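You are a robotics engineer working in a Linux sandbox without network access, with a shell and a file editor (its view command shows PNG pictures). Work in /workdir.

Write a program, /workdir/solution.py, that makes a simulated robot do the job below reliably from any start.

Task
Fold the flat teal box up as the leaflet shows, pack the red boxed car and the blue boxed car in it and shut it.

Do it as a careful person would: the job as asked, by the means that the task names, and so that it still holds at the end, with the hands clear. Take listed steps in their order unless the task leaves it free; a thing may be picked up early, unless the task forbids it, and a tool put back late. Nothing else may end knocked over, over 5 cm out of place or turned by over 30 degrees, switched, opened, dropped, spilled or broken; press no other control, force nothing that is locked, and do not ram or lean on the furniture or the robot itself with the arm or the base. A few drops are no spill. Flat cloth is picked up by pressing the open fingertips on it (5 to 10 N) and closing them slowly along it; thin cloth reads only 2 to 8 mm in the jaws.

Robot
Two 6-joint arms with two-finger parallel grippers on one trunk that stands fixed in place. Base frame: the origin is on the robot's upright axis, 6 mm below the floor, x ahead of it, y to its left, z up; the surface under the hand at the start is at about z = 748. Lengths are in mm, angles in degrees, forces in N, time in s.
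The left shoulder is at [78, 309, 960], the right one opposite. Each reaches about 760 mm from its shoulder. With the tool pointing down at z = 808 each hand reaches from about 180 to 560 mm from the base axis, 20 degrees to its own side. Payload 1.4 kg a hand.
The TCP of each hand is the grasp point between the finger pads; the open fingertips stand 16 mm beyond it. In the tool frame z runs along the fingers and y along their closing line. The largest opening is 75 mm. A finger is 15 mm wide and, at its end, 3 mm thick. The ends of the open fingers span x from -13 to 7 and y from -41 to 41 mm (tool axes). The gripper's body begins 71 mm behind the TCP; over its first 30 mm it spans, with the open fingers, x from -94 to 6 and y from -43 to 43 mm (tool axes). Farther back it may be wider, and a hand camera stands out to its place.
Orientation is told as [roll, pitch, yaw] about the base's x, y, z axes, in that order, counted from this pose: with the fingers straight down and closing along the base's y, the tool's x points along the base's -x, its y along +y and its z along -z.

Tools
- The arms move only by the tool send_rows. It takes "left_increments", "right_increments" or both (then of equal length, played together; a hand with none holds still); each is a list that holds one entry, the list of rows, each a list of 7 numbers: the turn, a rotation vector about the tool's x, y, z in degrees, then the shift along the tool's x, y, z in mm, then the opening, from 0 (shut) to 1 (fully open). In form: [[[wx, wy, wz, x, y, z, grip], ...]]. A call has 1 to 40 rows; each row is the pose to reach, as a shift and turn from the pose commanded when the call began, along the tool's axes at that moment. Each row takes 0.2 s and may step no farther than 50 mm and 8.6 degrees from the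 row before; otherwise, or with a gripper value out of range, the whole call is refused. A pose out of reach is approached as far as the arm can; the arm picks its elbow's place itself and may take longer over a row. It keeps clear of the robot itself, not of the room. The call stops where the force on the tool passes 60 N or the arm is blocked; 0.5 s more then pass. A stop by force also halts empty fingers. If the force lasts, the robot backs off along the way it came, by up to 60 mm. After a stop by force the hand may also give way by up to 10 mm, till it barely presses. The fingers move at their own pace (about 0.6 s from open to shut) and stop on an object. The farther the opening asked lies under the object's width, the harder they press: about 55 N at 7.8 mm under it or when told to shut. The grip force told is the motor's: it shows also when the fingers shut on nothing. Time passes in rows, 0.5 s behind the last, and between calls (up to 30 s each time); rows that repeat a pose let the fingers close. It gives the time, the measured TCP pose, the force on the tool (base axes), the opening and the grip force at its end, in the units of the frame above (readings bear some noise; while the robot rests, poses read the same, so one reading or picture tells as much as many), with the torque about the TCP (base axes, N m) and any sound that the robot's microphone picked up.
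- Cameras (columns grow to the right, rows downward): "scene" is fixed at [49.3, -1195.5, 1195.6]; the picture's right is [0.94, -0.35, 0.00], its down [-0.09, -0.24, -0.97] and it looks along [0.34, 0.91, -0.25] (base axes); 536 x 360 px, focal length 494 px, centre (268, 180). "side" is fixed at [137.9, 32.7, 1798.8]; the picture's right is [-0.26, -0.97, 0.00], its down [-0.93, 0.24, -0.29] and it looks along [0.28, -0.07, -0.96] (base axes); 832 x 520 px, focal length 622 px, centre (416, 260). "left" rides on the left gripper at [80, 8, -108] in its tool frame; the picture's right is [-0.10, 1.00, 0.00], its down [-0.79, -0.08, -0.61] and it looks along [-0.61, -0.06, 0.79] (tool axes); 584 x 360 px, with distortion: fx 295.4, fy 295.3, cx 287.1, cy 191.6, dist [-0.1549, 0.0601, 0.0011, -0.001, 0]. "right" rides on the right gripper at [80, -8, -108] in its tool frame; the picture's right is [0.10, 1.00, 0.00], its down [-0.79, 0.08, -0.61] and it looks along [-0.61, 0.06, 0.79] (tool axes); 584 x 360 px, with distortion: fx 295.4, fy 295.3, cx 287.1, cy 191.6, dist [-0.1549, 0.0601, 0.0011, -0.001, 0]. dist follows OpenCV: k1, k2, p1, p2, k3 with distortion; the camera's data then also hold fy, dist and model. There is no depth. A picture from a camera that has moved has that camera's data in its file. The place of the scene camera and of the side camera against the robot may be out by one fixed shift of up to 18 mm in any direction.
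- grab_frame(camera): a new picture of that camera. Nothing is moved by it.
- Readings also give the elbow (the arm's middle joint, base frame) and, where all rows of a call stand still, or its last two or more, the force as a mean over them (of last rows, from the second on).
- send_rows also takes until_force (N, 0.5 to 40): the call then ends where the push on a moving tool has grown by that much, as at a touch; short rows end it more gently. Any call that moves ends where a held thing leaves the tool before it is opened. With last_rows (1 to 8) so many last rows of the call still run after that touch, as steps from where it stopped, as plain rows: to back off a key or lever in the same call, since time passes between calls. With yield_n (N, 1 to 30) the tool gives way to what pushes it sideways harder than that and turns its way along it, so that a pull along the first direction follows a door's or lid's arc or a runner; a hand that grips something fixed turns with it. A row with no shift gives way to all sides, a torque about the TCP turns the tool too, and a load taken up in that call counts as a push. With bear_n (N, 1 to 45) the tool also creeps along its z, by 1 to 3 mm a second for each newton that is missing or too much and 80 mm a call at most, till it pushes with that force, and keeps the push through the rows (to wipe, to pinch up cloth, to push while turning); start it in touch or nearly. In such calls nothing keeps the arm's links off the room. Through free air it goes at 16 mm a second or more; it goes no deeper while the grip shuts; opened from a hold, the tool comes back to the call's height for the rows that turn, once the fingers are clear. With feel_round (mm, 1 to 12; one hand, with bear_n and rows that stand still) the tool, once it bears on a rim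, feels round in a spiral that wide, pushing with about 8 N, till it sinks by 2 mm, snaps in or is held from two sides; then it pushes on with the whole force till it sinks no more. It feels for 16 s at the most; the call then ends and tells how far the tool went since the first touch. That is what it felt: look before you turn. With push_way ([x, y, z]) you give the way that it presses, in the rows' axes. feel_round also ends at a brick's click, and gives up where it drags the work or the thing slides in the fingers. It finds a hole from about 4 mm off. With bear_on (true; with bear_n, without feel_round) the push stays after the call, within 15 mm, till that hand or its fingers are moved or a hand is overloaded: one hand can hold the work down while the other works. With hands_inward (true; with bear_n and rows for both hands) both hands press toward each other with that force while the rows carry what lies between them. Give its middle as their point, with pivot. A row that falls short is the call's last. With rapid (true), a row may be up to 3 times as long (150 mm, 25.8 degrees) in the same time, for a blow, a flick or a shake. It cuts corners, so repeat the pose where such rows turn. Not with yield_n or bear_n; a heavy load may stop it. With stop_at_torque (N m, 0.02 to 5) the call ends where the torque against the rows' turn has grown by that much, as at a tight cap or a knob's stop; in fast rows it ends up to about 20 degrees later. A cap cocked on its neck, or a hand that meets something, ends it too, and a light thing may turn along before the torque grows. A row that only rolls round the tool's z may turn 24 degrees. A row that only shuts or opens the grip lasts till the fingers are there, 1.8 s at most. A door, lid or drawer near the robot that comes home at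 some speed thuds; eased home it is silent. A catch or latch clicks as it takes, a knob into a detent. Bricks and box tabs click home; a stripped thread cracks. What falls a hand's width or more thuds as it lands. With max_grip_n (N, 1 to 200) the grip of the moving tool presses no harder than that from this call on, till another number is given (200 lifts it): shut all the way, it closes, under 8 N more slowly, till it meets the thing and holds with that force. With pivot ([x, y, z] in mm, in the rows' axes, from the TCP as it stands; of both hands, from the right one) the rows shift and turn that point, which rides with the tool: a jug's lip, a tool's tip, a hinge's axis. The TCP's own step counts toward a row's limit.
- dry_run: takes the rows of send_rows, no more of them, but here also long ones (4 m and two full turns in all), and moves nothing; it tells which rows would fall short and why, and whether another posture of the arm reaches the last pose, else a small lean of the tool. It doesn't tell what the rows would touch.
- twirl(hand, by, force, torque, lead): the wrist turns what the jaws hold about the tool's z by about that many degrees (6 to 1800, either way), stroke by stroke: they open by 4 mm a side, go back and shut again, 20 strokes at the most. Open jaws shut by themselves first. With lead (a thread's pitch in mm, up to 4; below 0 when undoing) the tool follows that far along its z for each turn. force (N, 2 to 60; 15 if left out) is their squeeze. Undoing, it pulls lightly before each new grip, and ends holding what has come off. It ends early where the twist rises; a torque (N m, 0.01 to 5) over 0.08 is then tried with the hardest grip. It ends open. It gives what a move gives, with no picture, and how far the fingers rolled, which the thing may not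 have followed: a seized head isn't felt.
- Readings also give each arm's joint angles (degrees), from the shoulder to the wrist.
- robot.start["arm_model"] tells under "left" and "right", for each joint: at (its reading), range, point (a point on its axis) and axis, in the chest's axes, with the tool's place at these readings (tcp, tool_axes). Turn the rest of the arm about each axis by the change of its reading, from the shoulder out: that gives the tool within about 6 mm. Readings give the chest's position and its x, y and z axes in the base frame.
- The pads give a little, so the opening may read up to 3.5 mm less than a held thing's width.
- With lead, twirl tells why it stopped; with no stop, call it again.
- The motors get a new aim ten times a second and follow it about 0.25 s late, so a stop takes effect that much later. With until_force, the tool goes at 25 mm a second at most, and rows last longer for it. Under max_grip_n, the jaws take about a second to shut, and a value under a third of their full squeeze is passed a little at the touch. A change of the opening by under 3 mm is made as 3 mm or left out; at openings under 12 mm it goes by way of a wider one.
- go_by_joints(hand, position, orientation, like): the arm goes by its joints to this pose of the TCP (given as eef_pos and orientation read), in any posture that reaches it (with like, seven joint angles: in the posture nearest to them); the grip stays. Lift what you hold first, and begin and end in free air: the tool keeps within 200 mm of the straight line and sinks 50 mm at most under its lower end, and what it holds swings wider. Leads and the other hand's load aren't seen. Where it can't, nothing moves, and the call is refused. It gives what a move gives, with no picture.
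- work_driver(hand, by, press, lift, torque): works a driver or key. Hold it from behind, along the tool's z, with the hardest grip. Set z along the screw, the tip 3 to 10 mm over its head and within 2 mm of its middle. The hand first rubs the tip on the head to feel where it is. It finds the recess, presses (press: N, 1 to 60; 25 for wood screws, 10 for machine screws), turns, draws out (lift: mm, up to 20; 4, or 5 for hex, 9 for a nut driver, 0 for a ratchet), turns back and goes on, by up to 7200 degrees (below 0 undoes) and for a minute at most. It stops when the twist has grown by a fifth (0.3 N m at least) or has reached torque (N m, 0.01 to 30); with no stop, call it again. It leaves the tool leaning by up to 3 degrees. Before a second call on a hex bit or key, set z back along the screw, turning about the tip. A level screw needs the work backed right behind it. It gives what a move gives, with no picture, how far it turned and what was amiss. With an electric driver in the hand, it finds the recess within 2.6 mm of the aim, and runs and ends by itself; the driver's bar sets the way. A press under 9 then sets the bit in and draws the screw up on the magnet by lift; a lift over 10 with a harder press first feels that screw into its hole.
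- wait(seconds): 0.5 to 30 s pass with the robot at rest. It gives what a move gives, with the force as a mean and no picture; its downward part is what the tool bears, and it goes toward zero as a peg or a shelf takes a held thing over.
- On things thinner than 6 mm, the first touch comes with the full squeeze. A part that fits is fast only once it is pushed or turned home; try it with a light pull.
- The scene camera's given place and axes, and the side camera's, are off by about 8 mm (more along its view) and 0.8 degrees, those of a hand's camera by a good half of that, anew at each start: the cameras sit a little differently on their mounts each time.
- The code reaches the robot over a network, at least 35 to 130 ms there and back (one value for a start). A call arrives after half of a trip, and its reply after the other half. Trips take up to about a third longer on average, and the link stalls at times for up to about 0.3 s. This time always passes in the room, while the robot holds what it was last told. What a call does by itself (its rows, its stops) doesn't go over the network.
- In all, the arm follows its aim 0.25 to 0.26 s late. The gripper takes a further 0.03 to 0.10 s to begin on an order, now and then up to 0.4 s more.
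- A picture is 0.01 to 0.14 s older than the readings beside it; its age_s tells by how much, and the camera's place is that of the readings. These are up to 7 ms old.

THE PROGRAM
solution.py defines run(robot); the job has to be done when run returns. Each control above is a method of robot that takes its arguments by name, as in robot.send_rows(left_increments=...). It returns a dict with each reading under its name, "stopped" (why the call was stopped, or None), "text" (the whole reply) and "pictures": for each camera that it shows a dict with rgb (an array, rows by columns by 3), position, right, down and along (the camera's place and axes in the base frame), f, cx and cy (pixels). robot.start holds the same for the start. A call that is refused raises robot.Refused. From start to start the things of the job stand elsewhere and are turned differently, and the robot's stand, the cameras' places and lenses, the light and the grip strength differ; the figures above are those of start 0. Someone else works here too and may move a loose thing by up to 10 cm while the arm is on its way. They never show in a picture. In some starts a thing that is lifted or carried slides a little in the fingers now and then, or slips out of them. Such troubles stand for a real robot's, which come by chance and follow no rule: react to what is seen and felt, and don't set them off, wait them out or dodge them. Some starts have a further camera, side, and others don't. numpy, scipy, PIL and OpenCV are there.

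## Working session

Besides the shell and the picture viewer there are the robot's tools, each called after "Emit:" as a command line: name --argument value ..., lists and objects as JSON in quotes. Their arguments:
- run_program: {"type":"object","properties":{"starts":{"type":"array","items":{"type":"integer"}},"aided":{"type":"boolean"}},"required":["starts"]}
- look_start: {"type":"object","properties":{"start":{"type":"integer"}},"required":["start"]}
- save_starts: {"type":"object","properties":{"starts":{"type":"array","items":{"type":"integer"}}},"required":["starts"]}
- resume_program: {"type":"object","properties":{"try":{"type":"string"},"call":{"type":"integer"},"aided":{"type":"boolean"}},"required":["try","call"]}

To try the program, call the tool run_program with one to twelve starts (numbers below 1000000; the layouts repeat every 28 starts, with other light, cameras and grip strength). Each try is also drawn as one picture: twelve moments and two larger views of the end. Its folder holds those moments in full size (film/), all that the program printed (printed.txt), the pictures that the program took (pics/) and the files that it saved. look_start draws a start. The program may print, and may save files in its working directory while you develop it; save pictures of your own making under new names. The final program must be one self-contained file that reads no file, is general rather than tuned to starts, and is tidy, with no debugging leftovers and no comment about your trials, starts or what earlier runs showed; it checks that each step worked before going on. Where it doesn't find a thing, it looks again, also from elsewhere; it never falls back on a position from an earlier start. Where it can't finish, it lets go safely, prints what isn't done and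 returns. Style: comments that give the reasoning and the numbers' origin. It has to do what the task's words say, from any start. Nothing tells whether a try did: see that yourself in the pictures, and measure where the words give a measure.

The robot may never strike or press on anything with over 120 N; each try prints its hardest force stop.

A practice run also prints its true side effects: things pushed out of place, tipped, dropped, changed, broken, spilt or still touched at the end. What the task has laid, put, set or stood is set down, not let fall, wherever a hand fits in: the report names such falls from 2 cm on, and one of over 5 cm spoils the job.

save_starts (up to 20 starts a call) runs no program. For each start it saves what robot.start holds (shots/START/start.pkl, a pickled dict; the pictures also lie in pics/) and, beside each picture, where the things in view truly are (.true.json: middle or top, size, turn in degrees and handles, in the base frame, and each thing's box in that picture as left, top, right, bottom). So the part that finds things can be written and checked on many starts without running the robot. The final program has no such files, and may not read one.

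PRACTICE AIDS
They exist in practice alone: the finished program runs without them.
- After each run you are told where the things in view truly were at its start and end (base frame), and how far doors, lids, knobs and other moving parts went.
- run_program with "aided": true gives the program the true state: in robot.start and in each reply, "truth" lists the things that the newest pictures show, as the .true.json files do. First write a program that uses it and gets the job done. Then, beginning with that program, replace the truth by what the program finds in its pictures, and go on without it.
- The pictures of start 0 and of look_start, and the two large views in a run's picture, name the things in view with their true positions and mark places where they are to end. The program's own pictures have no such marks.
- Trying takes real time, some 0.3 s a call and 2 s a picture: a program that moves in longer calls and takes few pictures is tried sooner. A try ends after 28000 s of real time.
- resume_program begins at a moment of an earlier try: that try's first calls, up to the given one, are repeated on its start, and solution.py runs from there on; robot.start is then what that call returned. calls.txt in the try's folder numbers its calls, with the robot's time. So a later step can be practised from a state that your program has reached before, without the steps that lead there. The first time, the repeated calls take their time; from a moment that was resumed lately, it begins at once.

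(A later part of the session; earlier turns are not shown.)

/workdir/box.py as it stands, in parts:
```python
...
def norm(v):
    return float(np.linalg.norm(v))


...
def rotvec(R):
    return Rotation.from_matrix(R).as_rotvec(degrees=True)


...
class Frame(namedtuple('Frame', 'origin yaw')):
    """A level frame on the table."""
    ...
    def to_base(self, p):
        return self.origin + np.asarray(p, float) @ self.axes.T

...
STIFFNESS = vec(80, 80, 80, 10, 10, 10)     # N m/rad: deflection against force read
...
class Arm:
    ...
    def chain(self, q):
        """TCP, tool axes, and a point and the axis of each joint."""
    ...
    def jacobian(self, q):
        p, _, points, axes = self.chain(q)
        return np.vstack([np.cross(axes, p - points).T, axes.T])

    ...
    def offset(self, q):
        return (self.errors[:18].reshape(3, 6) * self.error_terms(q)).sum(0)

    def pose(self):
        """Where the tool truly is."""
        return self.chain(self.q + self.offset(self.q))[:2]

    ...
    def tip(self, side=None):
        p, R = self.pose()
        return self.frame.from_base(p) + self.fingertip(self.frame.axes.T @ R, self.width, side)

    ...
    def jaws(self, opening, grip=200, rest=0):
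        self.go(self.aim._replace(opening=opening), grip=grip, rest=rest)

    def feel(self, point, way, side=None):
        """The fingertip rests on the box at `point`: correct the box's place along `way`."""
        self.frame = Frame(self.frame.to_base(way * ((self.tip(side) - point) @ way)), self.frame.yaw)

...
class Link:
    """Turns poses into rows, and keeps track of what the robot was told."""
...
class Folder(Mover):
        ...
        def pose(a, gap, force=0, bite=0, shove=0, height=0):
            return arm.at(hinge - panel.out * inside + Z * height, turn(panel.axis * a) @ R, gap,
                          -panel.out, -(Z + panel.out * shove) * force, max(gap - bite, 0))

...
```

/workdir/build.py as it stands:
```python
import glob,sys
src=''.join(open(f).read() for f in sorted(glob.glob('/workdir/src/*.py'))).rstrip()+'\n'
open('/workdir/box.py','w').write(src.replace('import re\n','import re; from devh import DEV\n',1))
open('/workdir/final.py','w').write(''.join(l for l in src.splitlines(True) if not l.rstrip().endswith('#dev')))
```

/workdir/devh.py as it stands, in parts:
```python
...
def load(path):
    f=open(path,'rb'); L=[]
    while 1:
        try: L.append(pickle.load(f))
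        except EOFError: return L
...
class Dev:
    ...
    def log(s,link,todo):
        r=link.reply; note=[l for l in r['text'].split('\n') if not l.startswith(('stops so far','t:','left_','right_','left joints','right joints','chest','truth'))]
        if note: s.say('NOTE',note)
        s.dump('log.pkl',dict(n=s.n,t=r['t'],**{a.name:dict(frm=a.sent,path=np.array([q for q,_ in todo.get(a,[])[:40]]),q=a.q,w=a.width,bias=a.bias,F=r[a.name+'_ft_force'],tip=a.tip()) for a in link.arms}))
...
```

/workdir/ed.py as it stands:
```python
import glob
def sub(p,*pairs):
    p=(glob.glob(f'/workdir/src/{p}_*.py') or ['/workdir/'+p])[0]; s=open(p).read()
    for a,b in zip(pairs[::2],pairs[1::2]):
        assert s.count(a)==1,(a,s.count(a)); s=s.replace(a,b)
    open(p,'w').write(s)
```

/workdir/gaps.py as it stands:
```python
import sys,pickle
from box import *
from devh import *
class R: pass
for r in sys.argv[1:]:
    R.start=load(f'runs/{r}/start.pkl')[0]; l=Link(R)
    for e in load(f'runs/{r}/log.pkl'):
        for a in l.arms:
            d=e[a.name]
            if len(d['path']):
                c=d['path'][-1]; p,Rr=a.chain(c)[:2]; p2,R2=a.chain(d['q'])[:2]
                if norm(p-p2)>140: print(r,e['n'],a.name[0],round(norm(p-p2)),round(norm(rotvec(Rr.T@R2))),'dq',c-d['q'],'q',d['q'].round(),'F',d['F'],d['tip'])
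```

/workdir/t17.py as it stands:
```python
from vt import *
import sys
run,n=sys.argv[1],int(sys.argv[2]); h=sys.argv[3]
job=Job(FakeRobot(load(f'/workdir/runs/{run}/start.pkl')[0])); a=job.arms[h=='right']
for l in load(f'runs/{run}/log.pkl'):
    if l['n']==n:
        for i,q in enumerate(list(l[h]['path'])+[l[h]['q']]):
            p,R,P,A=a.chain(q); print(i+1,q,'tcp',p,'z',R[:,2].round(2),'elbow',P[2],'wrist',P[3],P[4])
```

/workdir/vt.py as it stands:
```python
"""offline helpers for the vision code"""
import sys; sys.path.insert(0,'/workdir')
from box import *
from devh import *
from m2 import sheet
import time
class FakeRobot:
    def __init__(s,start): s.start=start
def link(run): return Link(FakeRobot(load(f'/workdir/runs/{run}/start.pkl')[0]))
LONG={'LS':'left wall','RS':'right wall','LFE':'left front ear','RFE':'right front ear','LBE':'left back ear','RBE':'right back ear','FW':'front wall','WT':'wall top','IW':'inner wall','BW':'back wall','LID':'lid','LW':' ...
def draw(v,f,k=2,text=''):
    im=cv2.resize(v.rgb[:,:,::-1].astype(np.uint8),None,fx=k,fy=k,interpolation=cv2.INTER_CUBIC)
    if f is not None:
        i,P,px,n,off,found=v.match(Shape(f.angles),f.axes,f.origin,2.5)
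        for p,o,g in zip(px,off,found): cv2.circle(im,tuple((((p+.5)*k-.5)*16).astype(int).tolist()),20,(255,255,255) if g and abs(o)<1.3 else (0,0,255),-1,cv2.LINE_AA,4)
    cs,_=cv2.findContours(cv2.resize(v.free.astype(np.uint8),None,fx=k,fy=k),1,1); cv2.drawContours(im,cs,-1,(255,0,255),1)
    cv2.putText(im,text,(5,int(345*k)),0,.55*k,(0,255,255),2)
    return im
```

```bash
cd /workdir && python t17.py 065_start15 277 right | tail -2;  python t17.py 065_start15 278 right; tail -5 runs/065_start15/calls.txt | cut -c1-300; grep -rh "blocked" runs/*/dev.txt runs/*/printed.txt | cut -c1-150 | head -20
```

```text
27 [ 32.3  73.8  72.9  49.3  79.5 -82.5] tcp [ 392.3 -104.5  627.8] z [-0.3  0.  -0.9] elbow [ 291.1 -153.6 1033.8] wrist [447.2 -54.8 862.2] [462.2 -45.4 780.1]
28 [ 32.4  60.8  66.9  53.9  88.9 -83.1] tcp [477.9 -83.1 745.6] z [-0.  0. -1.] elbow [ 271.6 -165.8 1088.8] wrist [466.3 -42.4 986.4] [498.  -22.4 911.3]
1 [ 32.4  74.1  73.3  52.   79.2 -82.1] tcp [ 378.3 -112.1  629. ] z [-0.4 -0.  -0.9] elbow [ 291.3 -153.3 1032.6] wrist [445.5 -55.6 858.6] [456.4 -48.8 775.7]
2 [ 32.4  74.3  73.8  54.6  78.9 -81.6] tcp [ 364.5 -119.6  631.1] z [-0.4 -0.  -0.9] elbow [ 291.5 -153.  1031.4] wrist [443.8 -56.4 855.1] [450.5 -52.2 771.5]
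3 [ 32.6  70.5  81.1  52.2  79.1 -80.7] tcp [ 346.2 -130.4  639.4] z [-0.4 -0.1 -0.9] elbow [ 286.6 -155.1 1048.1] wrist [429.1 -64.  861.1] [434.4 -60.7 777.4]
4 [ 32.8  67.2  87.7  50.   79.3 -79.9] tcp [ 328.8 -141.   646.8] z [-0.5 -0.1 -0.9] elbow [ 281.4 -157.3 1062.5] wrist [414.6 -71.5 866.3] [418.8 -68.9 782.6]
5 [ 33.   64.1  93.8  47.8  79.6 -79.1] tcp [ 311.4 -151.9  653.6] z [-0.5 -0.1 -0.9] elbow [ 276.  -159.7 1075.3] wrist [400.  -79.3 871. ] [403.  -77.4 787.2]
6 [ 33.2  61.   99.3  45.4  80.2 -78.4] tcp [ 298.4 -161.   660.7] z [-0.5 -0.1 -0.9] elbow [ 269.9 -162.5 1088.2] wrist [386.2 -86.5 877.8] [389.2 -84.6 793.9]
7 [ 33.3  59.2 101.9  43.8  80.8 -78.2] tcp [ 295.7 -164.   664.5] z [-0.4 -0.1 -0.9] elbow [ 266.3 -164.3 1095.1] wrist [380.1 -89.6 882.9] [384.  -87.  799.1]
8 [ 33.4  57.6 104.3  42.2  81.3 -78. ] tcp [ 293.5 -166.8  667.7] z [-0.4 -0.1 -0.9] elbow [ 262.7 -166.1 1101.7] wrist [374.  -92.7 887.7] [379.  -89.4 804. ]
9 [ 33.5  55.9 106.6  40.4  81.9 -77.8] tcp [ 291.7 -169.2  670.5] z [-0.4 -0.1 -0.9] elbow [ 259.  -168.  1107.9] wrist [367.8 -95.9 892.2] [374.2 -91.7 808.6]
10 [ 33.7  54.4 108.9  38.5  82.5 -77.7] tcp [ 290.5 -171.5  672.8] z [-0.4 -0.1 -0.9] elbow [ 255.3 -169.8 1113.8] wrist [361.7 -99.  896.4] [369.5 -93.9 813. ]
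11 [ 33.8  52.9 111.1  36.4  83.1 -77.5] tcp [ 289.8 -173.4  674.8] z [-0.4 -0.1 -0.9] elbow [ 251.7 -171.7 1119.3] wrist [ 355.5 -102.2  900.3] [364.9 -96.  817.1]
12 [ 33.9  51.5 113.3  34.2  83.7 -77.4] tcp [ 289.7 -175.   676.3] z [-0.3 -0.1 -0.9] elbow [ 248.  -173.5 1124.5] wrist [ 349.4 -105.3  903.9] [360.5 -97.9 821. ]
13 [ 33.8  39.5 105.6  11.   93.2 -82.8] tcp [478.9 -83.3 777.9] z [ 0.4  0.2 -0.9] elbow [ 216.2 -195.3 1163.8] wrist [373.6 -90.  997.3] [428.7 -53.2 945.7]
274 567.3 s grab_frame
275 568.9 s send_rows
276 570.5 s send_rows
277 576.5 s send_rows
278 580.0 s send_rows
99 164s NOTE ['stopped in row 1 (right hand): the arm was blocked (hand on something outside); the commanded pose is now the measured one']
88 173s NOTE ['stopped in row 8 (right hand): the arm was blocked (hand on something outside); the commanded pose is now the measured one']
88 173s TROUBLE stopped in row 8 (right hand): the arm was blocked (hand on something outside); the commanded pose is now the measured one <319 3 737 
278 580s NOTE ['stopped in row 12 (right hand): the arm was blocked; the commanded pose is now the measured one']
278 580s TROUBLE stopped in row 12 (right hand): the arm was blocked; the commanded pose is now the measured one  
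box.Trouble: stopped in row 1 (right hand): the arm was blocked (hand on something outside); the commanded pose is now the measured one
2 stopped in row 8 (right hand): the arm was blocked (hand on something outside); the commanded pose is now the measured one ['fold_sides:1584', 'rais
4 stopped in row 12 (right hand): the arm was blocked; the commanded pose is now the measured one ['fold_back:1638', '<genexpr>:1638', 'crease:1269']
```

```bash
cd /workdir && python gaps.py $(ls runs | grep -E "^0(5[3-9]|6)") 2>&1 | sort -k4 -n -r | head -32 | cut -c1-200; grep -l "blocked" runs/*/dev.txt
```

```text
054_start15 85 l 142 25 dq [-0.9  7.3  5.1 10.5 12.5 -4.4] q [ 40.  44. 107.   1.  61.  45.] F [-0.1, -4.2, 22.7] [ -4.6 -75.1   9.3]
  File "/workdir/devh.py", line 7, in load
  File "/workdir/gaps.py", line 6, in <module>
Traceback (most recent call last):
FileNotFoundError: [Errno 2] No such file or directory: 'runs/055_start15/start.pkl'
    f=open(path,'rb'); L=[]
    R.start=load(f'runs/{r}/start.pkl')[0]; l=Link(R)
            ~~~~^^^^^^^^^^^^^^^^^^^^^^^
runs/060_start15/dev.txt
runs/061_start6/dev.txt
runs/065_start15/dev.txt
```

```bash
cd /workdir && sed -i "s#R.start=load(f'runs/{r}/start.pkl')\[0\]#R.start=load('runs/064_start15/start.pkl')[0]#" gaps.py; python gaps.py $(ls runs/0{5,6}*/log.pkl | cut -d/ -f2 | grep -E "^0(5[3-9]|6)") 2>&1 | sort -k4 -n -r | head -24 | cut -c1-200; python t17.py 061_start6 88 right | cut -c1-100
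```

```text
060_start15 99 r 260 45 dq [-1.4 18.1  9.4 12.6 20.4 -7.7] q [46. 51. 83. 28. 75. 46.] F [-4.1, -3.9, 1.7] [-2.1 91.1 14.7]
065_start15 278 r 234 44 dq [ 0.1 12.   7.7 23.2 -9.5  5.4] q [ 34.  40. 106.  11.  93. -83.] F [-3.2, -1.9, 3.5] [187.9  74.   13.4]
060_start15 97 r 217 33 dq [-1.6 16.3  9.1  5.  14.1 -5. ] q [48. 56. 76. 39. 82. 45.] F [-4.4, 0.3, 50.7] [-9.  75.1 -8.5]
061_start6 88 r 216 35 dq [-1.4 16.4  7.7  9.5  7.5 -3.3] q [47. 51. 82. 31. 88. 48.] F [-1.3, -2.3, 0.3] [40.7 84.1 10.8]
060_start15 95 r 207 29 dq [-1.8 16.2  9.1  1.5 11.  -4.4] q [50. 59. 69. 44. 85. 46.] F [0.9, 9.6, 49.7] [ -7.   77.2 -10.6]
061_start0 81 r 200 32 dq [-1.5 13.8  8.7  7.1 12.5 -5.3] q [48. 53. 80. 35. 81. 47.] F [2.3, 9.9, 41.7] [-8.9 75.1 -6.7]
060_start15 93 r 199 26 dq [-1.7 16.1  9.1 -1.4  9.5 -3.5] q [50. 62. 64. 49. 87. 47.] F [-0.9, 8.1, 48.5] [ -6.2  77.8 -12.1]
061_start15 98 r 192 31 dq [-1.4 14.   7.8  6.1 12.9 -4.5] q [47. 54. 80. 35. 81. 46.] F [5.5, 11.0, 41.5] [-6.9 77.5 -5.6]
060_start15 91 r 192 22 dq [-1.6 16.1  8.8 -4.2  8.  -2.8] q [51. 65. 59. 53. 89. 47.] F [3.1, 12.4, 48.7] [ -6.   78.9 -13.7]
060_start15 89 r 185 18 dq [-1.4 16.2  8.2 -8.   6.1 -1.7] q [52. 69. 50. 60. 91. 48.] F [-1.5, 5.1, 48.4] [ -5.6  79.6 -16.1]
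060_start15 87 r 182 15 dq [ -0.9  16.3   7.9 -10.7   5.9  -0.6] q [52. 73. 43. 66. 91. 48.] F [1.6, 6.2, 48.7] [ -5.1  80.5 -17.1]
061_start15 44 l 179 27 dq [-2.  13.1  7.7  3.4 12.8 -5.2] q [26. 54. 80. 36. 77. 33.] F [7.3, -13.9, 37.2] [ -5.4 -78.6  -8.2]
061_start0 174 r 179 37 dq [-1.   9.9  6.5  7.7 28.  -1.6] q [ 38.  39. 107.  24.  63.  86.] F [-0.6, 4.5, 36.2] [-71.9 -65.1  31.9]
063_start101 81 r 178 30 dq [-1.6 12.1  7.7  9.4  5.2 -1.4] q [45. 49. 87. 29. 86. 45.] F [6.4, 13.3, 33.7] [28.6 43.7 -5.3]
061_start15 36 l 178 26 dq [-2.2 13.2  7.7  3.2 11.9 -5.2] q [27. 54. 80. 36. 78. 33.] F [7.4, -9.7, 39.9] [ -5.7 -78.3  -8.1]
061_start14 180 r 176 36 dq [-0.9 10.4  6.   5.9 28.1 -1.4] q [ 37.  39. 107.  25.  63.  89.] F [-0.7, 2.8, 38.3] [-72.  -66.9  34.5]
060_start15 77 l 175 27 dq [-1.2 11.6  7.5  5.7 12.  -4.3] q [45. 50. 88. 26. 76. 46.] F [5.4, -9.8, 37.4] [ -6.5 -78.5  -3.9]
061_start0 208 r 168 35 dq [ -0.1  11.    6.7  14.9 -12.2   2.3] q [ 38.  28. 126.  21.  88. -79.] F [7.9, 4.2, 23.8] [185.1 -86.2  -7.4]
060_start15 85 r 168 7 dq [ -0.1  16.    6.5 -16.3   2.2   0.5] q [52. 73. 42. 66. 91. 49.] F [0.2, 0.4, 49.5] [ -5.8  84.9 -17.1]
063_start101 80 r 167 19 dq [-0.3 14.1  7.4 -2.7  2.   0.2] q [50. 69. 49. 58. 94. 50.] F [1.0, 2.4, 40.7] [ 34.3  81.4 -14.9]
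063_start101 82 r 162 27 dq [ 0.4 10.3  6.1  9.2 10.4 -2.2] q [ 37.  42. 105.   7.  69.  46.] F [0.8, -1.2, 33.7] [27.9 35.7  1.7]
060_start15 75 l 161 23 dq [-1.1 11.9  6.8  2.4  9.5 -3.5] q [47. 53. 81. 33. 80. 47.] F [4.8, -9.0, 38.1] [ -4.6 -81.1  -6.5]
060_start15 65 l 158 18 dq [-0.6 13.7  6.6 -4.3  8.9 -0.4] q [51. 67. 54. 58. 90. 50.] F [-6.6, 3.6, 39.3] [ -3.4 -83.8 -15.3]
062_start101 81 r 157 25 dq [-1.4 11.3  7.1  4.6  9.4 -3.1] q [46. 50. 86. 34. 79. 45.] F [1.4, 7.8, 35.2] [-3.4 50.9 -3.2]
1 [50.6 83.3 57.5 49.4 95.7 51.2] tcp [308.6  31.  604.7] z [-0.  -0.2 -1. ] elbow [239.  -81.8 990.
2 [50.1 83.6 57.9 52.1 97.3 50.6] tcp [305.   13.1 605.2] z [-0.1 -0.3 -1. ] elbow [241.  -83.3 989.
3 [49.4 80.  65.  49.6 97.  49.4] tcp [298.   -2.6 611.6] z [-0.1 -0.3 -1. ] elbow [ 242.2  -87.4 10
4 [48.7 77.  71.  47.4 96.7 48.3] tcp [291.3 -16.9 617.2] z [-0.1 -0.3 -1. ] elbow [ 243.   -91.8 10
5 [47.9 74.3 76.4 45.5 96.4 47.3] tcp [284.4 -31.  622.3] z [-0.1 -0.3 -0.9] elbow [ 243.7  -96.5 10
6 [47.1 71.9 81.3 43.7 96.1 46.3] tcp [277.5 -44.8 626.9] z [-0.1 -0.3 -0.9] elbow [ 244.3 -101.4 10
7 [46.3 69.8 85.9 42.  95.7 45.4] tcp [270.5 -58.2 631. ] z [-0.1 -0.3 -0.9] elbow [ 244.9 -106.3 10
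8 [45.5 67.9 90.2 40.3 95.3 44.5] tcp [263.5 -71.1 634.4] z [-0.1 -0.3 -0.9] elbow [ 245.5 -111.3 10
9 [46.9 51.5 82.5 30.7 87.8 47.8] tcp [359.   76.4 759.3] z [ 0.1  0.2 -1. ] elbow [ 214.9 -134.6 11
```

```bash
cd /workdir && cat > t19.py <<'E'
import glob
from box import *
from devh import *
class R: pass
R.start=load('runs/064_start15/start.pkl')[0]; l=Link(R); out=[]
for f in sorted(glob.glob('runs/0[56]*/log.pkl')):
    if f[5:8]<'053': continue
    prev=None
    for e in load(f):
        for a in l.arms:
            d=e[a.name]
            if len(d['path']) and prev:
                c=d['path'][-1]; p,Rr=a.chain(c)[:2]; p2,R2=a.chain(d['q'])[:2]; p0=a.chain(d['frm'])[0]; m0=a.chain(prev[a.name]['q'])[0]
                rest=sum(np.allclose(x,c) for x in d['path'])-1
                if norm((p-p2)[:2])>105: out.append((norm((p-p2)[:2]),f[5:-8],e['n'],a.name[0],'gap',(p-p2).round(),round(norm(rotvec(Rr.T@R2))),'rows',len(d['path']),'rest',rest,'dt',round(e['t']-prev['t'],1),'cmd',round(norm(p-p0)),'moved',round(norm(p2-m0))))
        prev=e
for o in sorted(out,key=lambda o:-o[0])[:22]: print(round(o[0]),*o[1:])
E
python t19.py
```

```text
216 060_start15 99 r gap [ -91. -196. -145.] 45 rows 1 rest 0 dt 1.3 cmd 30 moved 27
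210 065_start15 278 r gap [-189.  -92. -102.] 44 rows 12 rest 0 dt 3.5 cmd 134 moved 32
176 061_start6 88 r gap [ -96. -147. -125.] 35 rows 8 rest 0 dt 2.8 cmd 133 moved 17
173 060_start15 97 r gap [ -71. -158. -130.] 33 rows 1 rest 0 dt 1.4 cmd 22 moved 4
164 061_start0 208 r gap [-149.  -69.  -38.] 35 rows 28 rest 4 dt 4.0 cmd 184 moved 28
163 061_start0 81 r gap [ -70. -147. -116.] 32 rows 8 rest 0 dt 2.7 cmd 127 moved 17
156 060_start15 95 r gap [ -63. -143. -135.] 29 rows 1 rest 0 dt 1.3 cmd 17 moved 2
154 061_start15 98 r gap [ -64. -140. -115.] 31 rows 8 rest 0 dt 2.6 cmd 128 moved 15
152 061_start14 214 r gap [-141.  -57.  -37.] 32 rows 28 rest 4 dt 4.2 cmd 174 moved 27
148 063_start101 81 r gap [ -86. -121.  -99.] 30 rows 12 rest 0 dt 3.6 cmd 97 moved 43
142 060_start15 93 r gap [ -57. -130. -140.] 26 rows 1 rest 0 dt 1.4 cmd 18 moved 2
140 061_start0 174 r gap [ -44. -133. -112.] 37 rows 5 rest 1 dt 1.5 cmd 40 moved 3
140 061_start15 44 l gap [ -94.  103. -112.] 27 rows 8 rest 0 dt 2.6 cmd 105 moved 17
138 061_start15 36 l gap [ -93.  103. -112.] 26 rows 8 rest 0 dt 2.1 cmd 105 moved 17
136 060_start15 77 l gap [ -60.  122. -109.] 27 rows 1 rest 0 dt 0.9 cmd 24 moved 6
136 056_start15 92 l gap [-62. 121. -76.] 28 rows 3 rest 1 dt 1.2 cmd 21 moved 20
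135 061_start14 180 r gap [ -40. -129. -112.] 36 rows 5 rest 1 dt 1.5 cmd 39 moved 2
134 056_start15 90 l gap [-57. 122. -82.] 28 rows 3 rest 1 dt 1.3 cmd 21 moved 6
127 060_start15 91 r gap [ -50. -116. -145.] 22 rows 1 rest 0 dt 1.4 cmd 25 moved 3
126 063_start101 82 r gap [ -82.  -96. -102.] 27 rows 7 rest 1 dt 2.0 cmd 12 moved 18
123 062_start101 81 r gap [ -56. -110.  -97.] 25 rows 12 rest 0 dt 3.5 cmd 101 moved 36
123 063_start15 44 l gap [-79.  93. -92.] 25 rows 12 rest 0 dt 3.1 cmd 81 moved 20
```

```bash
cd /workdir && python - <<'E'
from devh import *
import glob
for l in load('runs/063_start102/log.pkl'):
    if l['n'] in (111,112,113,114,119,120,121,122,127,128,129,130): d=l['left']; print(l['n'],d['F'],d['q'],d['w'],len(d['path']),d['path'][:2]-d['frm'] if l['n']==130 else '')
big=[]
for f in sorted(glob.glob('runs/06[2-9]*/log.pkl')):
    for e in load(f):
        for h in ('left','right'): big.append((round(np.linalg.norm(e[h]['F'])),f[5:-8],e['n'],h,e[h]['F'],e[h]['q'].round()))
for b in sorted(big,key=lambda b:-b[0])[:8]: print(*b)
E
```

```text
111 [0.6, 0.1, 42.1] [ 31.   41.2 107.2  31.   87.5  29.6] 71.5 27 
112 [-1.4, 7.4, 36.5] [ 39.2  51.6  86.2  54.2 101.   39.6] 55.5 12 
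113 [-1.6, 4.6, 29.2] [ 45.   67.3  60.   80.1 111.9  50.1] 50.5 7 
114 [4.2, -4.2, -0.5] [ 39.3  45.4  84.4  62.9 101.8  39.6] 67.0 21 
119 [4.3, -2.0, 41.0] [ 30.9  41.  107.4  30.7  87.6  29.8] 71.0 27 
120 [-3.2, 9.5, 36.5] [ 39.2  51.7  86.   54.5 101.1  39.8] 55.0 12 
121 [-1.0, 3.8, 29.7] [ 44.8  67.3  60.1  79.7 111.5  50.4] 46.0 7 
122 [6.6, -7.8, -2.2] [ 39.4  45.6  84.2  62.9 101.3  40.4] 63.8 21 
127 [-5.7, -0.2, 42.6] [ 30.9  41.4 106.9  31.   87.4  30.1] 67.5 27 
128 [2.7, 3.4, 35.6] [ 39.   51.4  86.   54.8 101.4  39.5] 62.5 12 
129 [4.9, -3.9, 29.1] [ 44.9  68.2  58.4  81.9 112.6  50.8] 55.8 7 
130 [1.6, -0.2, 1.4] [ 44.8  67.7  58.2  85.1 114.2  50. ] 49.8 21 [[-0.2 -0.2  0.1  2.   1.  -0.4]
 [-0.5 -0.3  0.2  3.9  2.  -0.8]]
43 062_start0 80 left [-3.1, 3.8, 42.5] [ 34.  38. 110.  31.  90.  36.]
43 062_start102 50 left [1.0, -2.8, 42.6] [42. 66. 59. 58. 90. 41.]
43 063_start102 50 left [4.9, -8.1, 42.1] [42. 66. 59. 58. 90. 41.]
43 063_start102 127 left [-5.7, -0.2, 42.6] [ 31.  41. 107.  31.  87.  30.]
42 062_start102 85 left [-0.3, 2.2, 42.3] [ 32.  41. 107.  31.  87.  31.]
42 062_start15 51 left [9.3, -7.8, 40.3] [30. 65. 59. 55. 89. 36.]
42 063_start102 111 left [0.6, 0.1, 42.1] [ 31.  41. 107.  31.  87.  30.]
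41 062_start101 45 right [0.2, -1.2, 41.4] [ 25.  37. 111.  30.  85.  20.]
```

```bash
cd /workdir && ls runs/063_start102 runs/063_start102/film; cat runs/063_start102/printed.txt | cut -c1-300; tail -3 runs/063_start102/calls.txt; python t17.py 063_start102 130 left | cut -c1-100;  python t17.py 063_start102 122 left | cut -c1-100 | head -10
```

```text
runs/063_start102:
calls.txt
dev.txt
film
film.png
log.pkl
looks.pkl
pics
printed.txt
solution.py
start.pkl
state_1.pkl
state_2.pkl

runs/063_start102/film:
00_0s.png
01_17s.png
02_45s.png
03_61s.png
04_81s.png
05_102s.png
06_116s.png
07_144s.png
08_173s.png
09_205s.png
10_246s.png
11_281s.png
2 stopped in row 2 (left hand): the force on the tool passed its limit at 60 N (the readings are from after the stop); the commanded pose is now the measured one ['fold_sides:1601', 'raise_side_wall:1281', 'crease:1269']
128 277.8 s send_rows
129 280.0 s send_rows
130 280.9 s send_rows
1 [ 45.4  73.2  60.7  58.3 105.2  55.1] tcp [357.4  11.5 676.3] z [ 0.   0.3 -0.9] elbow [ 251.6  10
2 [ 45.2  73.1  60.8  60.3 106.2  54.7] tcp [355.1  20.4 680.2] z [ 0.   0.4 -0.9] elbow [ 252.2  10
3 [ 44.9  72.9  60.9  62.2 107.2  54.3] tcp [352.9  29.3 684.4] z [ 0.   0.4 -0.9] elbow [ 252.8  10
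4 [ 44.9  72.4  60.9  63.6 107.5  54. ] tcp [351.6  32.3 690.4] z [ 0.   0.4 -0.9] elbow [ 252.4  10
5 [ 44.9  71.8  61.   64.9 107.8  53.7] tcp [350.3  35.3 696.5] z [ 0.   0.4 -0.9] elbow [ 251.9  10
6 [ 44.8  71.2  61.   66.2 108.   53.3] tcp [349.1  38.3 702.7] z [ 0.   0.4 -0.9] elbow [ 251.4  10
7 [ 44.8  70.6  61.1  67.6 108.3  53. ] tcp [347.8  41.3 708.9] z [-0.   0.4 -0.9] elbow [ 250.9  11
8 [ 44.7  70.   61.2  68.9 108.6  52.7] tcp [346.5  44.2 715.1] z [-0.   0.5 -0.9] elbow [ 250.4  11
9 [ 44.7  69.4  61.2  70.2 108.8  52.4] tcp [345.2  47.1 721.4] z [-0.   0.5 -0.9] elbow [ 249.9  11
10 [ 44.7  68.9  61.3  71.5 109.1  52.1] tcp [344.   50.  727.7] z [-0.   0.5 -0.9] elbow [ 249.4  1
11 [ 44.6  68.3  61.3  72.7 109.4  51.8] tcp [342.7  52.9 734. ] z [-0.   0.5 -0.9] elbow [ 248.8  1
12 [ 44.6  67.7  61.4  74.  109.6  51.4] tcp [341.4  55.8 740.3] z [-0.   0.5 -0.9] elbow [ 248.2  1
13 [ 44.5  67.1  61.4  75.3 109.9  51.1] tcp [340.1  58.6 746.7] z [-0.   0.5 -0.9] elbow [ 247.6  1
14 [ 44.5  66.5  61.5  76.6 110.1  50.8] tcp [338.9  61.4 753.1] z [-0.   0.5 -0.8] elbow [ 247.   1
15 [ 44.5  66.   61.5  77.8 110.3  50.5] tcp [337.6  64.2 759.6] z [-0.   0.5 -0.8] elbow [ 246.3  1
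16 [ 44.4  65.4  61.5  79.1 110.6  50.2] tcp [336.3  67.  766. ] z [-0.1  0.5 -0.8] elbow [ 245.7  1
17 [ 44.4  64.8  61.6  80.3 110.8  49.9] tcp [335.   69.7 772.5] z [-0.1  0.6 -0.8] elbow [ 245.   1
18 [ 42.7  57.7  70.7  72.7 107.6  46.2] tcp [335.8  72.7 781.3] z [-0.1  0.5 -0.9] elbow [ 238.5  1
19 [ 40.9  51.4  78.2  66.2 104.   42.7] tcp [336.6  75.7 790.3] z [-0.   0.4 -0.9] elbow [ 231.   1
20 [ 39.6  46.9  82.2  63.4 101.5  40.5] tcp [337.1  77.5 802.6] z [-0.   0.3 -1. ] elbow [ 223.9  1
21 [38.2 42.8 85.7 61.  98.7 38.4] tcp [337.5  79.4 815.1] z [-0.   0.2 -1. ] elbow [ 216.5  176.9 1
22 [ 44.8  67.7  58.2  85.1 114.2  50. ] tcp [335.1  79.8 774.4] z [-0.   0.6 -0.8] elbow [ 247.5  1
1 [ 45.5  73.6  60.1  58.4 105.2  55.2] tcp [357.3   9.7 675.1] z [ 0.   0.3 -0.9] elbow [ 251.5  10
2 [ 45.4  73.9  59.6  60.5 106.   54.9] tcp [355.2  16.8 677.7] z [ 0.   0.4 -0.9] elbow [ 252.1  10
3 [ 45.3  74.1  59.1  62.5 106.8  54.6] tcp [353.1  23.7 680.6] z [ 0.   0.4 -0.9] elbow [ 252.7  10
4 [ 45.3  73.6  59.2  63.9 107.1  54.3] tcp [351.8  26.9 686.7] z [ 0.   0.4 -0.9] elbow [ 252.3  10
5 [ 45.2  73.   59.2  65.3 107.4  54. ] tcp [350.5  30.  692.9] z [ 0.   0.4 -0.9] elbow [ 251.9  10
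6 [ 45.2  72.4  59.3  66.6 107.7  53.7] tcp [349.2  33.2 699.1] z [ 0.   0.4 -0.9] elbow [ 251.4  10
7 [ 45.1  71.8  59.4  67.9 108.   53.4] tcp [347.9  36.3 705.4] z [-0.   0.4 -0.9] elbow [ 251.   10
8 [ 45.1  71.2  59.5  69.3 108.3  53. ] tcp [346.6  39.3 711.7] z [-0.   0.5 -0.9] elbow [ 250.5  10
9 [ 45.1  70.6  59.5  70.6 108.6  52.7] tcp [345.3  42.4 718. ] z [-0.   0.5 -0.9] elbow [ 250.   10
10 [ 45.   70.   59.6  71.9 108.9  52.4] tcp [344.   45.4 724.4] z [-0.   0.5 -0.9] elbow [ 249.5  1
```

View /workdir/runs/063_start102/film/11_281s.png

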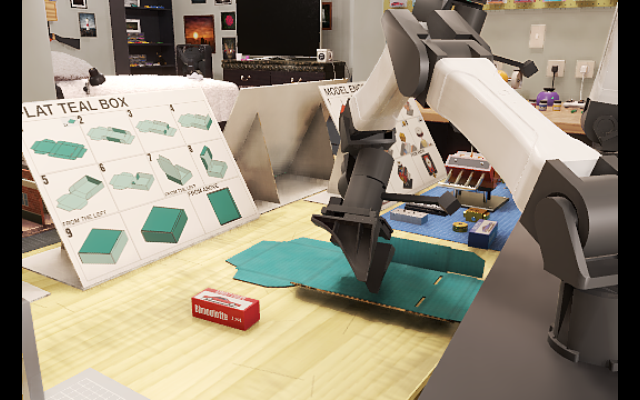

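```bash
cd /workdir && python - <<'E'
from devh import *
import glob
big=[]
for f in sorted(glob.glob('runs/0[56]*/log.pkl')):
    if f[5:8]<'053': continue
    for e in load(f):
        for h in ('left','right'): big.append((e[h]['q'][3].round(),f[5:-8],e['n'],h,e[h]['F'],e[h]['q'].round()))
for b in sorted(big,key=lambda b:-b[0])[:6]: print(*b)
import pickle,box
j=pickle.load(open('runs/063_start102/state_2.pkl','rb'))[0]
print(j.left.offset(np.array([44.8,67.7,58.2,85.1,114.2,50.])))
E
grep -rl "passed its limit" runs/*/dev.txt runs/*/printed.txt
```

```text
86.0 063_start101 91 left [5.4, -4.0, 26.9] [ 46.  70.  49.  86. 123.  54.]
85.0 057_start14 102 left [-0.8, 0.0, 24.1] [ 47.  70.  53.  85. 114.  57.]
85.0 063_start102 130 left [1.6, -0.2, 1.4] [ 45.  68.  58.  85. 114.  50.]
84.0 062_start102 96 left [-0.6, 2.3, 26.8] [ 47.  73.  51.  84. 110.  52.]
83.0 057_start6 61 right [-1.4, -2.2, 27.4] [ 41.  77.  38.  83. 122.  37.]
83.0 061_start14 99 left [-0.4, 0.3, 27.1] [ 47.  71.  52.  83. 111.  57.]
[ 0.1  0.4 -0.  -0.5  1.9  0.6]
runs/063_start102/dev.txt
runs/027_start6/printed.txt
runs/063_start102/printed.txt
```

```bash
cd /workdir && python - <<'E'
from ed import sub
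sub('b','''        command = q + self.bias + np.degrees(self.jacobian(q).T @ pose.wrench / 1000 / STIFFNESS)
''','''        J = self.jacobian(q)
        give = J.T @ pose.wrench / 1000 / STIFFNESS
        command = q + self.bias + np.degrees(give) * LEAD / max(LEAD, norm(J[:3] @ give))
''','''# Balls that cover a hand''','''LEAD = 182                                  # a command 200 mm ahead of the tool counts as blocked
# Balls that cover a hand''','def jaws(self, opening, grip=200, rest=0):','def jaws(self, opening, grip=None, rest=0):',
'''    def feel(self, point, way, side=None):
        """The fingertip rests on the box at `point`: correct the box's place along `way`."""
        self.frame = Frame(self.frame.to_base(way * ((self.tip(side) - point) @ way)), self.frame.yaw)

''','')
sub('i',"height=50), step=15, grip=200)","height=50), step=15)")
E
python build.py; python dry2.py | grep -v "fold_front\|shut"
```

```text
rows,calls,pictures [1965, 273, 43] time 556.8
```

Emit:
run_program --starts '[0,15,101,102]' --aided true

```text
start 0: the program ran to its end; ended at 269 s after 139 calls; force stops 0; side effects: car box right side is still touched; picture: runs/066_start0/film.png
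truly, at the start (base frame, mm): flat teal box middle [366.0, -64.0, 747.0], turned -62.0 degrees; boxed car middle [387.0, 179.0, 760.0], turned -87.0 degrees; flat teal box inside top [367.0, -63.0, 749.0], turned -62.0 degrees; boxed car middle [489.0, -230.0, 760.0], turned -131.0 degrees; square mast middle [350.0, 336.0, 830.0], turned -86.0 degrees; crank pulley middle [318.0, -469.0, 755.0], turned -86.0 degrees; carburetor middle [319.0, -549.0, 758.0], turned -86.0 degrees; start tree base middle [333.0, 505.0, 766.0], turned -86.0 degrees; knurled top nut middle [192.0, 440.0, 757.0], turned -176.0 degrees; block battery middle [207.0, 366.0, 756.0], turned -86.0 degrees; white lamp pod middle [182.0, 529.0, 758.0], turned -86.0 degrees; battery cover middle [213.0, 286.0, 759.0], turned -86.0 degrees; intake manifold middle [428.0, -461.0, 758.0], turned -86.0 degrees; finned valve cover middle [429.0, -541.0, 755.0], turned -86.0 degrees; start tree leaflet middle [531.0, 519.0, 879.0], turned -86.0 degrees; flat teal box right front ear middle [330.0, -194.0, 747.0], turned to -0.0 degrees (shut 90.0, open 0.0)
truly, at the end (base frame, mm): flat teal box middle [408.0, 29.0, 748.0], turned -137.0 degrees; boxed car middle [499.0, 217.0, 760.0], turned 1.0 degrees; flat teal box inside top [410.0, 28.0, 749.0], turned -137.0 degrees; boxed car middle [264.0, -248.0, 760.0], turned -90.0 degrees; flat teal box right side middle [350.0, -26.0, 769.0], turned to 80.3 degrees (shut 90.0, open 0.0); flat teal box right back ear middle [411.0, -92.0, 768.0], turned to 0.0 degrees (shut 90.0, open 0.0); flat teal box left front ear middle [415.0, 157.0, 769.0], turned to -29.1 degrees (shut 90.0, open 0.0); flat teal box back wall middle [470.0, -38.0, 747.0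], turned to 0.3 degrees (shut 90.0, open 0.0); flat teal box right front ear middle [320.0, 45.0, 774.0], turned to 76.2 degrees (shut 90.0, open 0.0); flat teal box left side middle [466.0, 82.0, 769.0], turned to 85.3 degrees (shut 90.0, open 0.0); flat teal box right lid wing middle [466.0, -162.0, 748.0], turned to 0.0 degrees (shut 90.0, open 0.0); flat teal box front wall middle [347.0, 96.0, 748.0], turned to 0.0 degrees (shut 90.0, open 0.0); flat teal box wall top middle [330.0, 114.0, 748.0], turned to 0.0 degrees (shut 90.0, open 0.0); flat teal box inner wall middle [313.0, 132.0, 749.0], turned to -0.0 degrees (shut 90.0, open 0.0); flat teal box lid middle [528.0, -100.0, 748.0], turned to -0.0 degrees (shut 90.0, open 0.0); square mast middle [350.0, 336.0, 830.0], turned -86.0 degrees
truly, parts that move: flat teal box right front ear turns from 90 (shut) to 0 (open) degrees: -0 at the start, -0 to 147.2 on the way, 76.2 at the end; flat teal box inner wall turns from 90 (shut) to 0 (open) degrees: 0 at the start, 0 to 0 on the way, -0 at the end; flat teal box right side turns from 90 (shut) to 0 (open) degrees: 0 at the start, 0 to 125.8 on the way, 80.3 at the end; flat teal box wall top turns from 90 (shut) to 0 (open) degrees: -0 at the start, -0 to -0 on the way, 0 at the end; flat teal box front wall turns from 90 (shut) to 0 (open) degrees: -0 at the start, -0 to 0.1 on the way, 0 at the end; flat teal box left back ear turns from 90 (shut) to 0 (open) degrees: 0 at the start, -45.9 to 0.6 on the way, -29.1 at the end; flat teal box left side turns from 90 (shut) to 0 (open) degrees: 0 at the start, 0 to 151.7 on the way, 85.3 at the end; flat teal box left lid wing turns from 90 (shut) to 0 (open) degrees: 0 at the start, 0 to 0 on the way, 0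 at the end
3 the box does not look as it should ['fold_front:1616', 'fold_ear:1380', 'hover:978']

start 15: the program ran to its end; ended at 351 s after 167 calls; force stops 0; side effects: none; picture: runs/066_start15/film.png
truly, at the start (base frame, mm): flat teal box middle [441.0, 126.0, 743.0], turned -82.0 degrees; boxed car middle [302.0, 301.0, 755.0], turned -27.0 degrees; flat teal box inside top [442.0, 126.0, 744.0], turned -82.0 degrees; boxed car middle [479.0, -92.0, 755.0], turned 3.0 degrees; carburetor middle [378.0, -335.0, 754.0], turned -85.0 degrees; flat teal box left front ear middle [335.0, 210.0, 743.0], turned to -0.0 degrees (shut 90.0, open 0.0); flat teal box left side middle [427.0, 223.0, 743.0], turned to 0.0 degrees (shut 90.0, open 0.0); crank pulley middle [377.0, -255.0, 750.0], turned -85.0 degrees; flat teal box wall top middle [326.0, 110.0, 743.0], turned to -0.0 degrees (shut 90.0, open 0.0); flat teal box front wall middle [351.0, 114.0, 743.0], turned to -0.0 degrees (shut 90.0, open 0.0); flat teal box inner wall middle [302.0, 107.0, 743.0], turned to 0.0 degrees (shut 90.0, open 0.0); finned valve cover middle [488.0, -326.0, 751.0], turned -85.0 degrees; flat teal box left back ear middle [516.0, 235.0, 743.0], turned to 0.0 degrees (shut 90.0, open 0.0); intake manifold middle [486.0, -246.0, 753.0], turned -85.0 degrees; flat teal box right front ear middle [362.0, 16.0, 743.0], turned to -0.0 degrees (shut 90.0, open 0.0); flat teal box back wall middle [531.0, 138.0, 743.0], turned to -0.0 degrees (shut 90.0, open 0.0)
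truly, at the end (base frame, mm): flat teal box middle [340.0, 1.0, 743.0], turned -88.0 degrees; boxed car middle [505.0, 218.0, 755.0], turned 0.0 degrees; flat teal box inside top [342.0, 1.0, 744.0], turned -88.0 degrees; boxed car middle [259.0, -253.0, 757.0], turned 89.0 degrees; flat teal box right front ear middle [250.0, -87.0, 763.0], turned to -0.2 degrees (shut 90.0, open 0.0); flat teal box left side middle [338.0, 81.0, 764.0], turned to 80.8 degrees (shut 90.0, open 0.0); flat teal box left back ear middle [427.0, 88.0, 763.0], turned to -11.8 degrees (shut 90.0, open 0.0); flat teal box back wall middle [431.0, 3.0, 743.0], turned to 0.0 degrees (shut 90.0, open 0.0); flat teal box right side middle [343.0, -84.0, 763.0], turned to 67.7 degrees (shut 90.0, open 0.0); flat teal box front wall middle [250.0, -2.0, 743.0], turned to 0.1 degrees (shut 90.0, open 0.0); flat teal box left front ear middle [246.0, 84.0, 763.0], turned to -11.8 degrees (shut 90.0, open 0.0); flat teal box right back ear middle [433.0, -81.0, 763.0], turned to -0.0 degrees (shut 90.0, open 0.0); flat teal box wall top middle [225.0, -2.0, 743.0], turned to -0.0 degrees (shut 90.0, open 0.0); flat teal box inner wall middle [200.0, -3.0, 743.0], turned to -0.0 degrees (shut 90.0, open 0.0); flat teal box lid middle [517.0, 6.0, 743.0], turned to -0.0 degrees (shut 90.0, open 0.0); flat teal box left lid wing middle [517.0, 94.0, 743.0], turned to 0.0 degrees (shut 90.0, open 0.0)
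truly, parts that move: flat teal box left front ear turns from 90 (shut) to 0 (open) degrees: -0 at the start, -27.6 to 0.6 on the way, -11.8 at the end; flat teal box left side turns from 90 (shut) to 0 (open) degrees: 0 at the start, 0 to 146.5 on the way, 80.8 at the end; flat teal box wall top turns from 90 (shut) to 0 (open) degrees: -0 at the start, -0 to -0 on the way, -0 at the end; flat teal box front wall turns from 90 (shut) to 0 (open) degrees: -0 at the start, -0 to 1 on the way, 0.1 at the end; flat teal box inner wall turns from 90 (shut) to 0 (open) degrees: 0 at the start, 0 to 0 on the way, -0 at the end; flat teal box left back ear turns from 90 (shut) to 0 (open) degrees: 0 at the start, -27.6 to 0.1 on the way, -11.8 at the end; flat teal box right front ear turns from 90 (shut) to 0 (open) degrees: -0 at the start, -0.2 to 0.1 on the way, -0.2 at the end; flat teal box back wall turns from 90 (shut) to 0 (open) degrees: -0 at the start, -0 to 2.3 on the way, 0 at the end
3 the box does not look as it should ['fold_front:1608', 'fold_ear:1384', 'hold_down:1241']

start 101: the program ran to its end; ended at 387 s after 202 calls; force stops 0; side effects: none; picture: runs/066_start101/film.png
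truly, at the start (base frame, mm): flat teal box middle [339.0, -50.0, 749.0], turned -84.0 degrees; boxed car middle [398.0, 164.0, 761.0], turned 133.0 degrees; flat teal box inside top [341.0, -50.0, 750.0], turned -84.0 degrees; boxed car middle [265.0, -247.0, 761.0], turned 58.0 degrees; square mast middle [322.0, 385.0, 830.0], turned -85.0 degrees; block battery middle [180.0, 414.0, 758.0], turned -85.0 degrees; start tree base middle [304.0, 554.0, 767.0], turned -85.0 degrees; knurled top nut middle [164.0, 488.0, 758.0], turned -175.0 degrees; battery cover middle [186.0, 334.0, 760.0], turned -85.0 degrees; flat teal box right side middle [349.0, -148.0, 749.0], turned to 0.0 degrees (shut 90.0, open 0.0); flat teal box right front ear middle [256.0, -157.0, 749.0], turned to -0.0 degrees (shut 90.0, open 0.0); white lamp pod middle [153.0, 577.0, 759.0], turned -85.0 degrees; start tree leaflet middle [502.0, 570.0, 880.0], turned -85.0 degrees; flat teal box front wall middle [249.0, -59.0, 749.0], turned to -0.0 degrees (shut 90.0, open 0.0); flat teal box wall top middle [224.0, -62.0, 749.0], turned to -0.0 degrees (shut 90.0, open 0.0); flat teal box right back ear middle [438.0, -138.0, 749.0], turned to 0.0 degrees (shut 90.0, open 0.0)
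truly, at the end (base frame, mm): flat teal box middle [411.0, 50.0, 749.0], turned -140.0 degrees; boxed car middle [488.0, 228.0, 761.0], turned -178.0 degrees; flat teal box inside top [412.0, 49.0, 750.0], turned -140.0 degrees; boxed car middle [260.0, -244.0, 761.0], turned 91.0 degrees; flat teal box inner wall middle [356.0, 116.0, 796.0], turned to 66.8 degrees (shut 90.0, open 0.0); flat teal box right front ear middle [318.0, 70.0, 777.0], turned to 70.9 degrees (shut 90.0, open 0.0); flat teal box wall top middle [346.0, 129.0, 781.0], turned to 37.2 degrees (shut 90.0, open 0.0); flat teal box front wall middle [356.0, 116.0, 763.0], turned to 41.1 degrees (shut 90.0, open 0.0); flat teal box right side middle [347.0, -3.0, 769.0], turned to 72.4 degrees (shut 90.0, open 0.0); flat teal box left front ear middle [406.0, 136.0, 772.0], turned to 82.8 degrees (shut 90.0, open 0.0); flat teal box left side middle [471.0, 100.0, 770.0], turned to 87.0 degrees (shut 90.0, open 0.0); flat teal box back wall middle [469.0, -19.0, 749.0], turned to 0.2 degrees (shut 90.0, open 0.0); flat teal box right back ear middle [405.0, -72.0, 769.0], turned to -0.6 degrees (shut 90.0, open 0.0); flat teal box left back ear middle [536.0, 44.0, 769.0], turned to -37.6 degrees (shut 90.0, open 0.0); square mast middle [322.0, 385.0, 830.0], turned -85.0 degrees; flat teal box lid middle [524.0, -85.0, 749.0], turned to -0.2 degrees (shut 90.0, open 0.0)
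truly, parts that move: flat teal box right side turns from 90 (shut) to 0 (open) degrees: 0 at the start, 0 to 132.3 on the way, 72.4 at the end; flat teal box right front ear turns from 90 (shut) to 0 (open) degrees: -0 at the start, -0 to 147.2 on the way, 70.9 at the end; flat teal box front wall turns from 90 (shut) to 0 (open) degrees: -0 at the start, -0 to 90.7 on the way, 41.1 at the end; flat teal box wall top turns from 90 (shut) to 0 (open) degrees: -0 at the start, -0 to 72 on the way, 37.2 at the end; flat teal box right back ear turns from 90 (shut) to 0 (open) degrees: 0 at the start, -0.6 to 0.1 on the way, -0.6 at the end; flat teal box left side turns from 90 (shut) to 0 (open) degrees: 0 at the start, 0 to 159.9 on the way, 87 at the end; flat teal box left back ear turns from 90 (shut) to 0 (open) degrees: 0 at the start, -75.4 to 0.3 on the way, -37.6 at the end; flat teal box left front ear turns from 90 (shut) to 0 (open) degrees: -0 at the start, -75.4 to 147.2 on the way, 82.8 at the end
3 the tabs did not click home ['fold_front:1619', 'lock_tabs:1485', 'expect:874']

start 102: the program ran to its end; ended at 375 s after 187 calls; force stops 0; side effects: none; picture: runs/066_start102/film.png
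truly, at the start (base frame, mm): flat teal box middle [418.0, 56.0, 733.0], turned -90.0 degrees; boxed car middle [300.0, 221.0, 746.0], turned 164.0 degrees; flat teal box inside top [420.0, 56.0, 735.0], turned -90.0 degrees; boxed car middle [359.0, -218.0, 747.0], turned 114.0 degrees; flat teal box left front ear middle [326.0, 155.0, 733.0], turned to -0.0 degrees (shut 90.0, open 0.0); flat teal box left side middle [419.0, 154.0, 733.0], turned to 0.0 degrees (shut 90.0, open 0.0); carburetor middle [288.0, -371.0, 745.0], turned -97.0 degrees; flat teal box front wall middle [327.0, 57.0, 733.0], turned to -0.0 degrees (shut 90.0, open 0.0); flat teal box wall top middle [302.0, 57.0, 733.0], turned to -0.0 degrees (shut 90.0, open 0.0); flat teal box inner wall middle [278.0, 57.0, 733.0], turned to 0.0 degrees (shut 90.0, open 0.0); finned valve cover middle [397.0, -384.0, 741.0], turned -97.0 degrees; flat teal box left back ear middle [509.0, 154.0, 733.0], turned to 0.0 degrees (shut 90.0, open 0.0); crank pulley middle [302.0, -292.0, 740.0], turned -97.0 degrees; intake manifold middle [411.0, -305.0, 745.0], turned -97.0 degrees; flat teal box back wall middle [509.0, 56.0, 733.0], turned to -0.0 degrees (shut 90.0, open 0.0); flat teal box right front ear middle [325.0, -41.0, 733.0], turned to -0.0 degrees (shut 90.0, open 0.0)
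truly, at the end (base frame, mm): flat teal box middle [412.0, 39.0, 733.0], turned -142.0 degrees; boxed car middle [493.0, 211.0, 746.0], turned 179.0 degrees; flat teal box inside top [413.0, 38.0, 735.0], turned -142.0 degrees; boxed car middle [249.0, -254.0, 748.0], turned -91.0 degrees; flat teal box inner wall middle [365.0, 98.0, 783.0], turned to 67.0 degrees (shut 90.0, open 0.0); flat teal box right front ear middle [325.0, 60.0, 761.0], turned to 80.0 degrees (shut 90.0, open 0.0); flat teal box wall top middle [353.0, 114.0, 771.0], turned to 37.9 degrees (shut 90.0, open 0.0); flat teal box front wall middle [361.0, 104.0, 751.0], turned to 52.6 degrees (shut 90.0, open 0.0); flat teal box right side middle [348.0, -12.0, 755.0], turned to 75.8 degrees (shut 90.0, open 0.0); flat teal box left front ear middle [410.0, 125.0, 757.0], turned to 83.9 degrees (shut 90.0, open 0.0); flat teal box left side middle [474.0, 87.0, 755.0], turned to 85.6 degrees (shut 90.0, open 0.0); flat teal box right back ear middle [404.0, -83.0, 754.0], turned to -0.4 degrees (shut 90.0, open 0.0); flat teal box back wall middle [468.0, -32.0, 734.0], turned to 0.1 degrees (shut 90.0, open 0.0); flat teal box left back ear middle [537.0, 27.0, 754.0], turned to -30.6 degrees (shut 90.0, open 0.0); flat teal box lid middle [521.0, -99.0, 734.0], turned to -0.1 degrees (shut 90.0, open 0.0); flat teal box right lid wing middle [454.0, -156.0, 734.0], turned to 1.4 degrees (shut 90.0, open 0.0)
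truly, parts that move: flat teal box left front ear turns from 90 (shut) to 0 (open) degrees: -0 at the start, -46.2 to 149.3 on the way, 83.9 at the end; flat teal box left side turns from 90 (shut) to 0 (open) degrees: 0 at the start, 0 to 151.8 on the way, 85.6 at the end; flat teal box front wall turns from 90 (shut) to 0 (open) degrees: -0 at the start, -0 to 90.7 on the way, 52.6 at the end; flat teal box wall top turns from 90 (shut) to 0 (open) degrees: -0 at the start, -0 to 70.6 on the way, 37.9 at the end; flat teal box inner wall turns from 90 (shut) to 0 (open) degrees: 0 at the start, 0 to 121.7 on the way, 67 at the end; flat teal box left back ear turns from 90 (shut) to 0 (open) degrees: 0 at the start, -46.2 to 0.1 on the way, -30.6 at the end; flat teal box back wall turns from 90 (shut) to 0 (open) degrees: -0 at the start, -0.4 to 3 on the way, 0.1 at the end; flat teal box right front ear turns from 90 (shut) to 0 (open) degrees: -0 at the start, -0 to 147.5 on the way, 80 at the end
3 the tabs did not click home ['fold_front:1619', 'lock_tabs:1485', 'expect:874']
```

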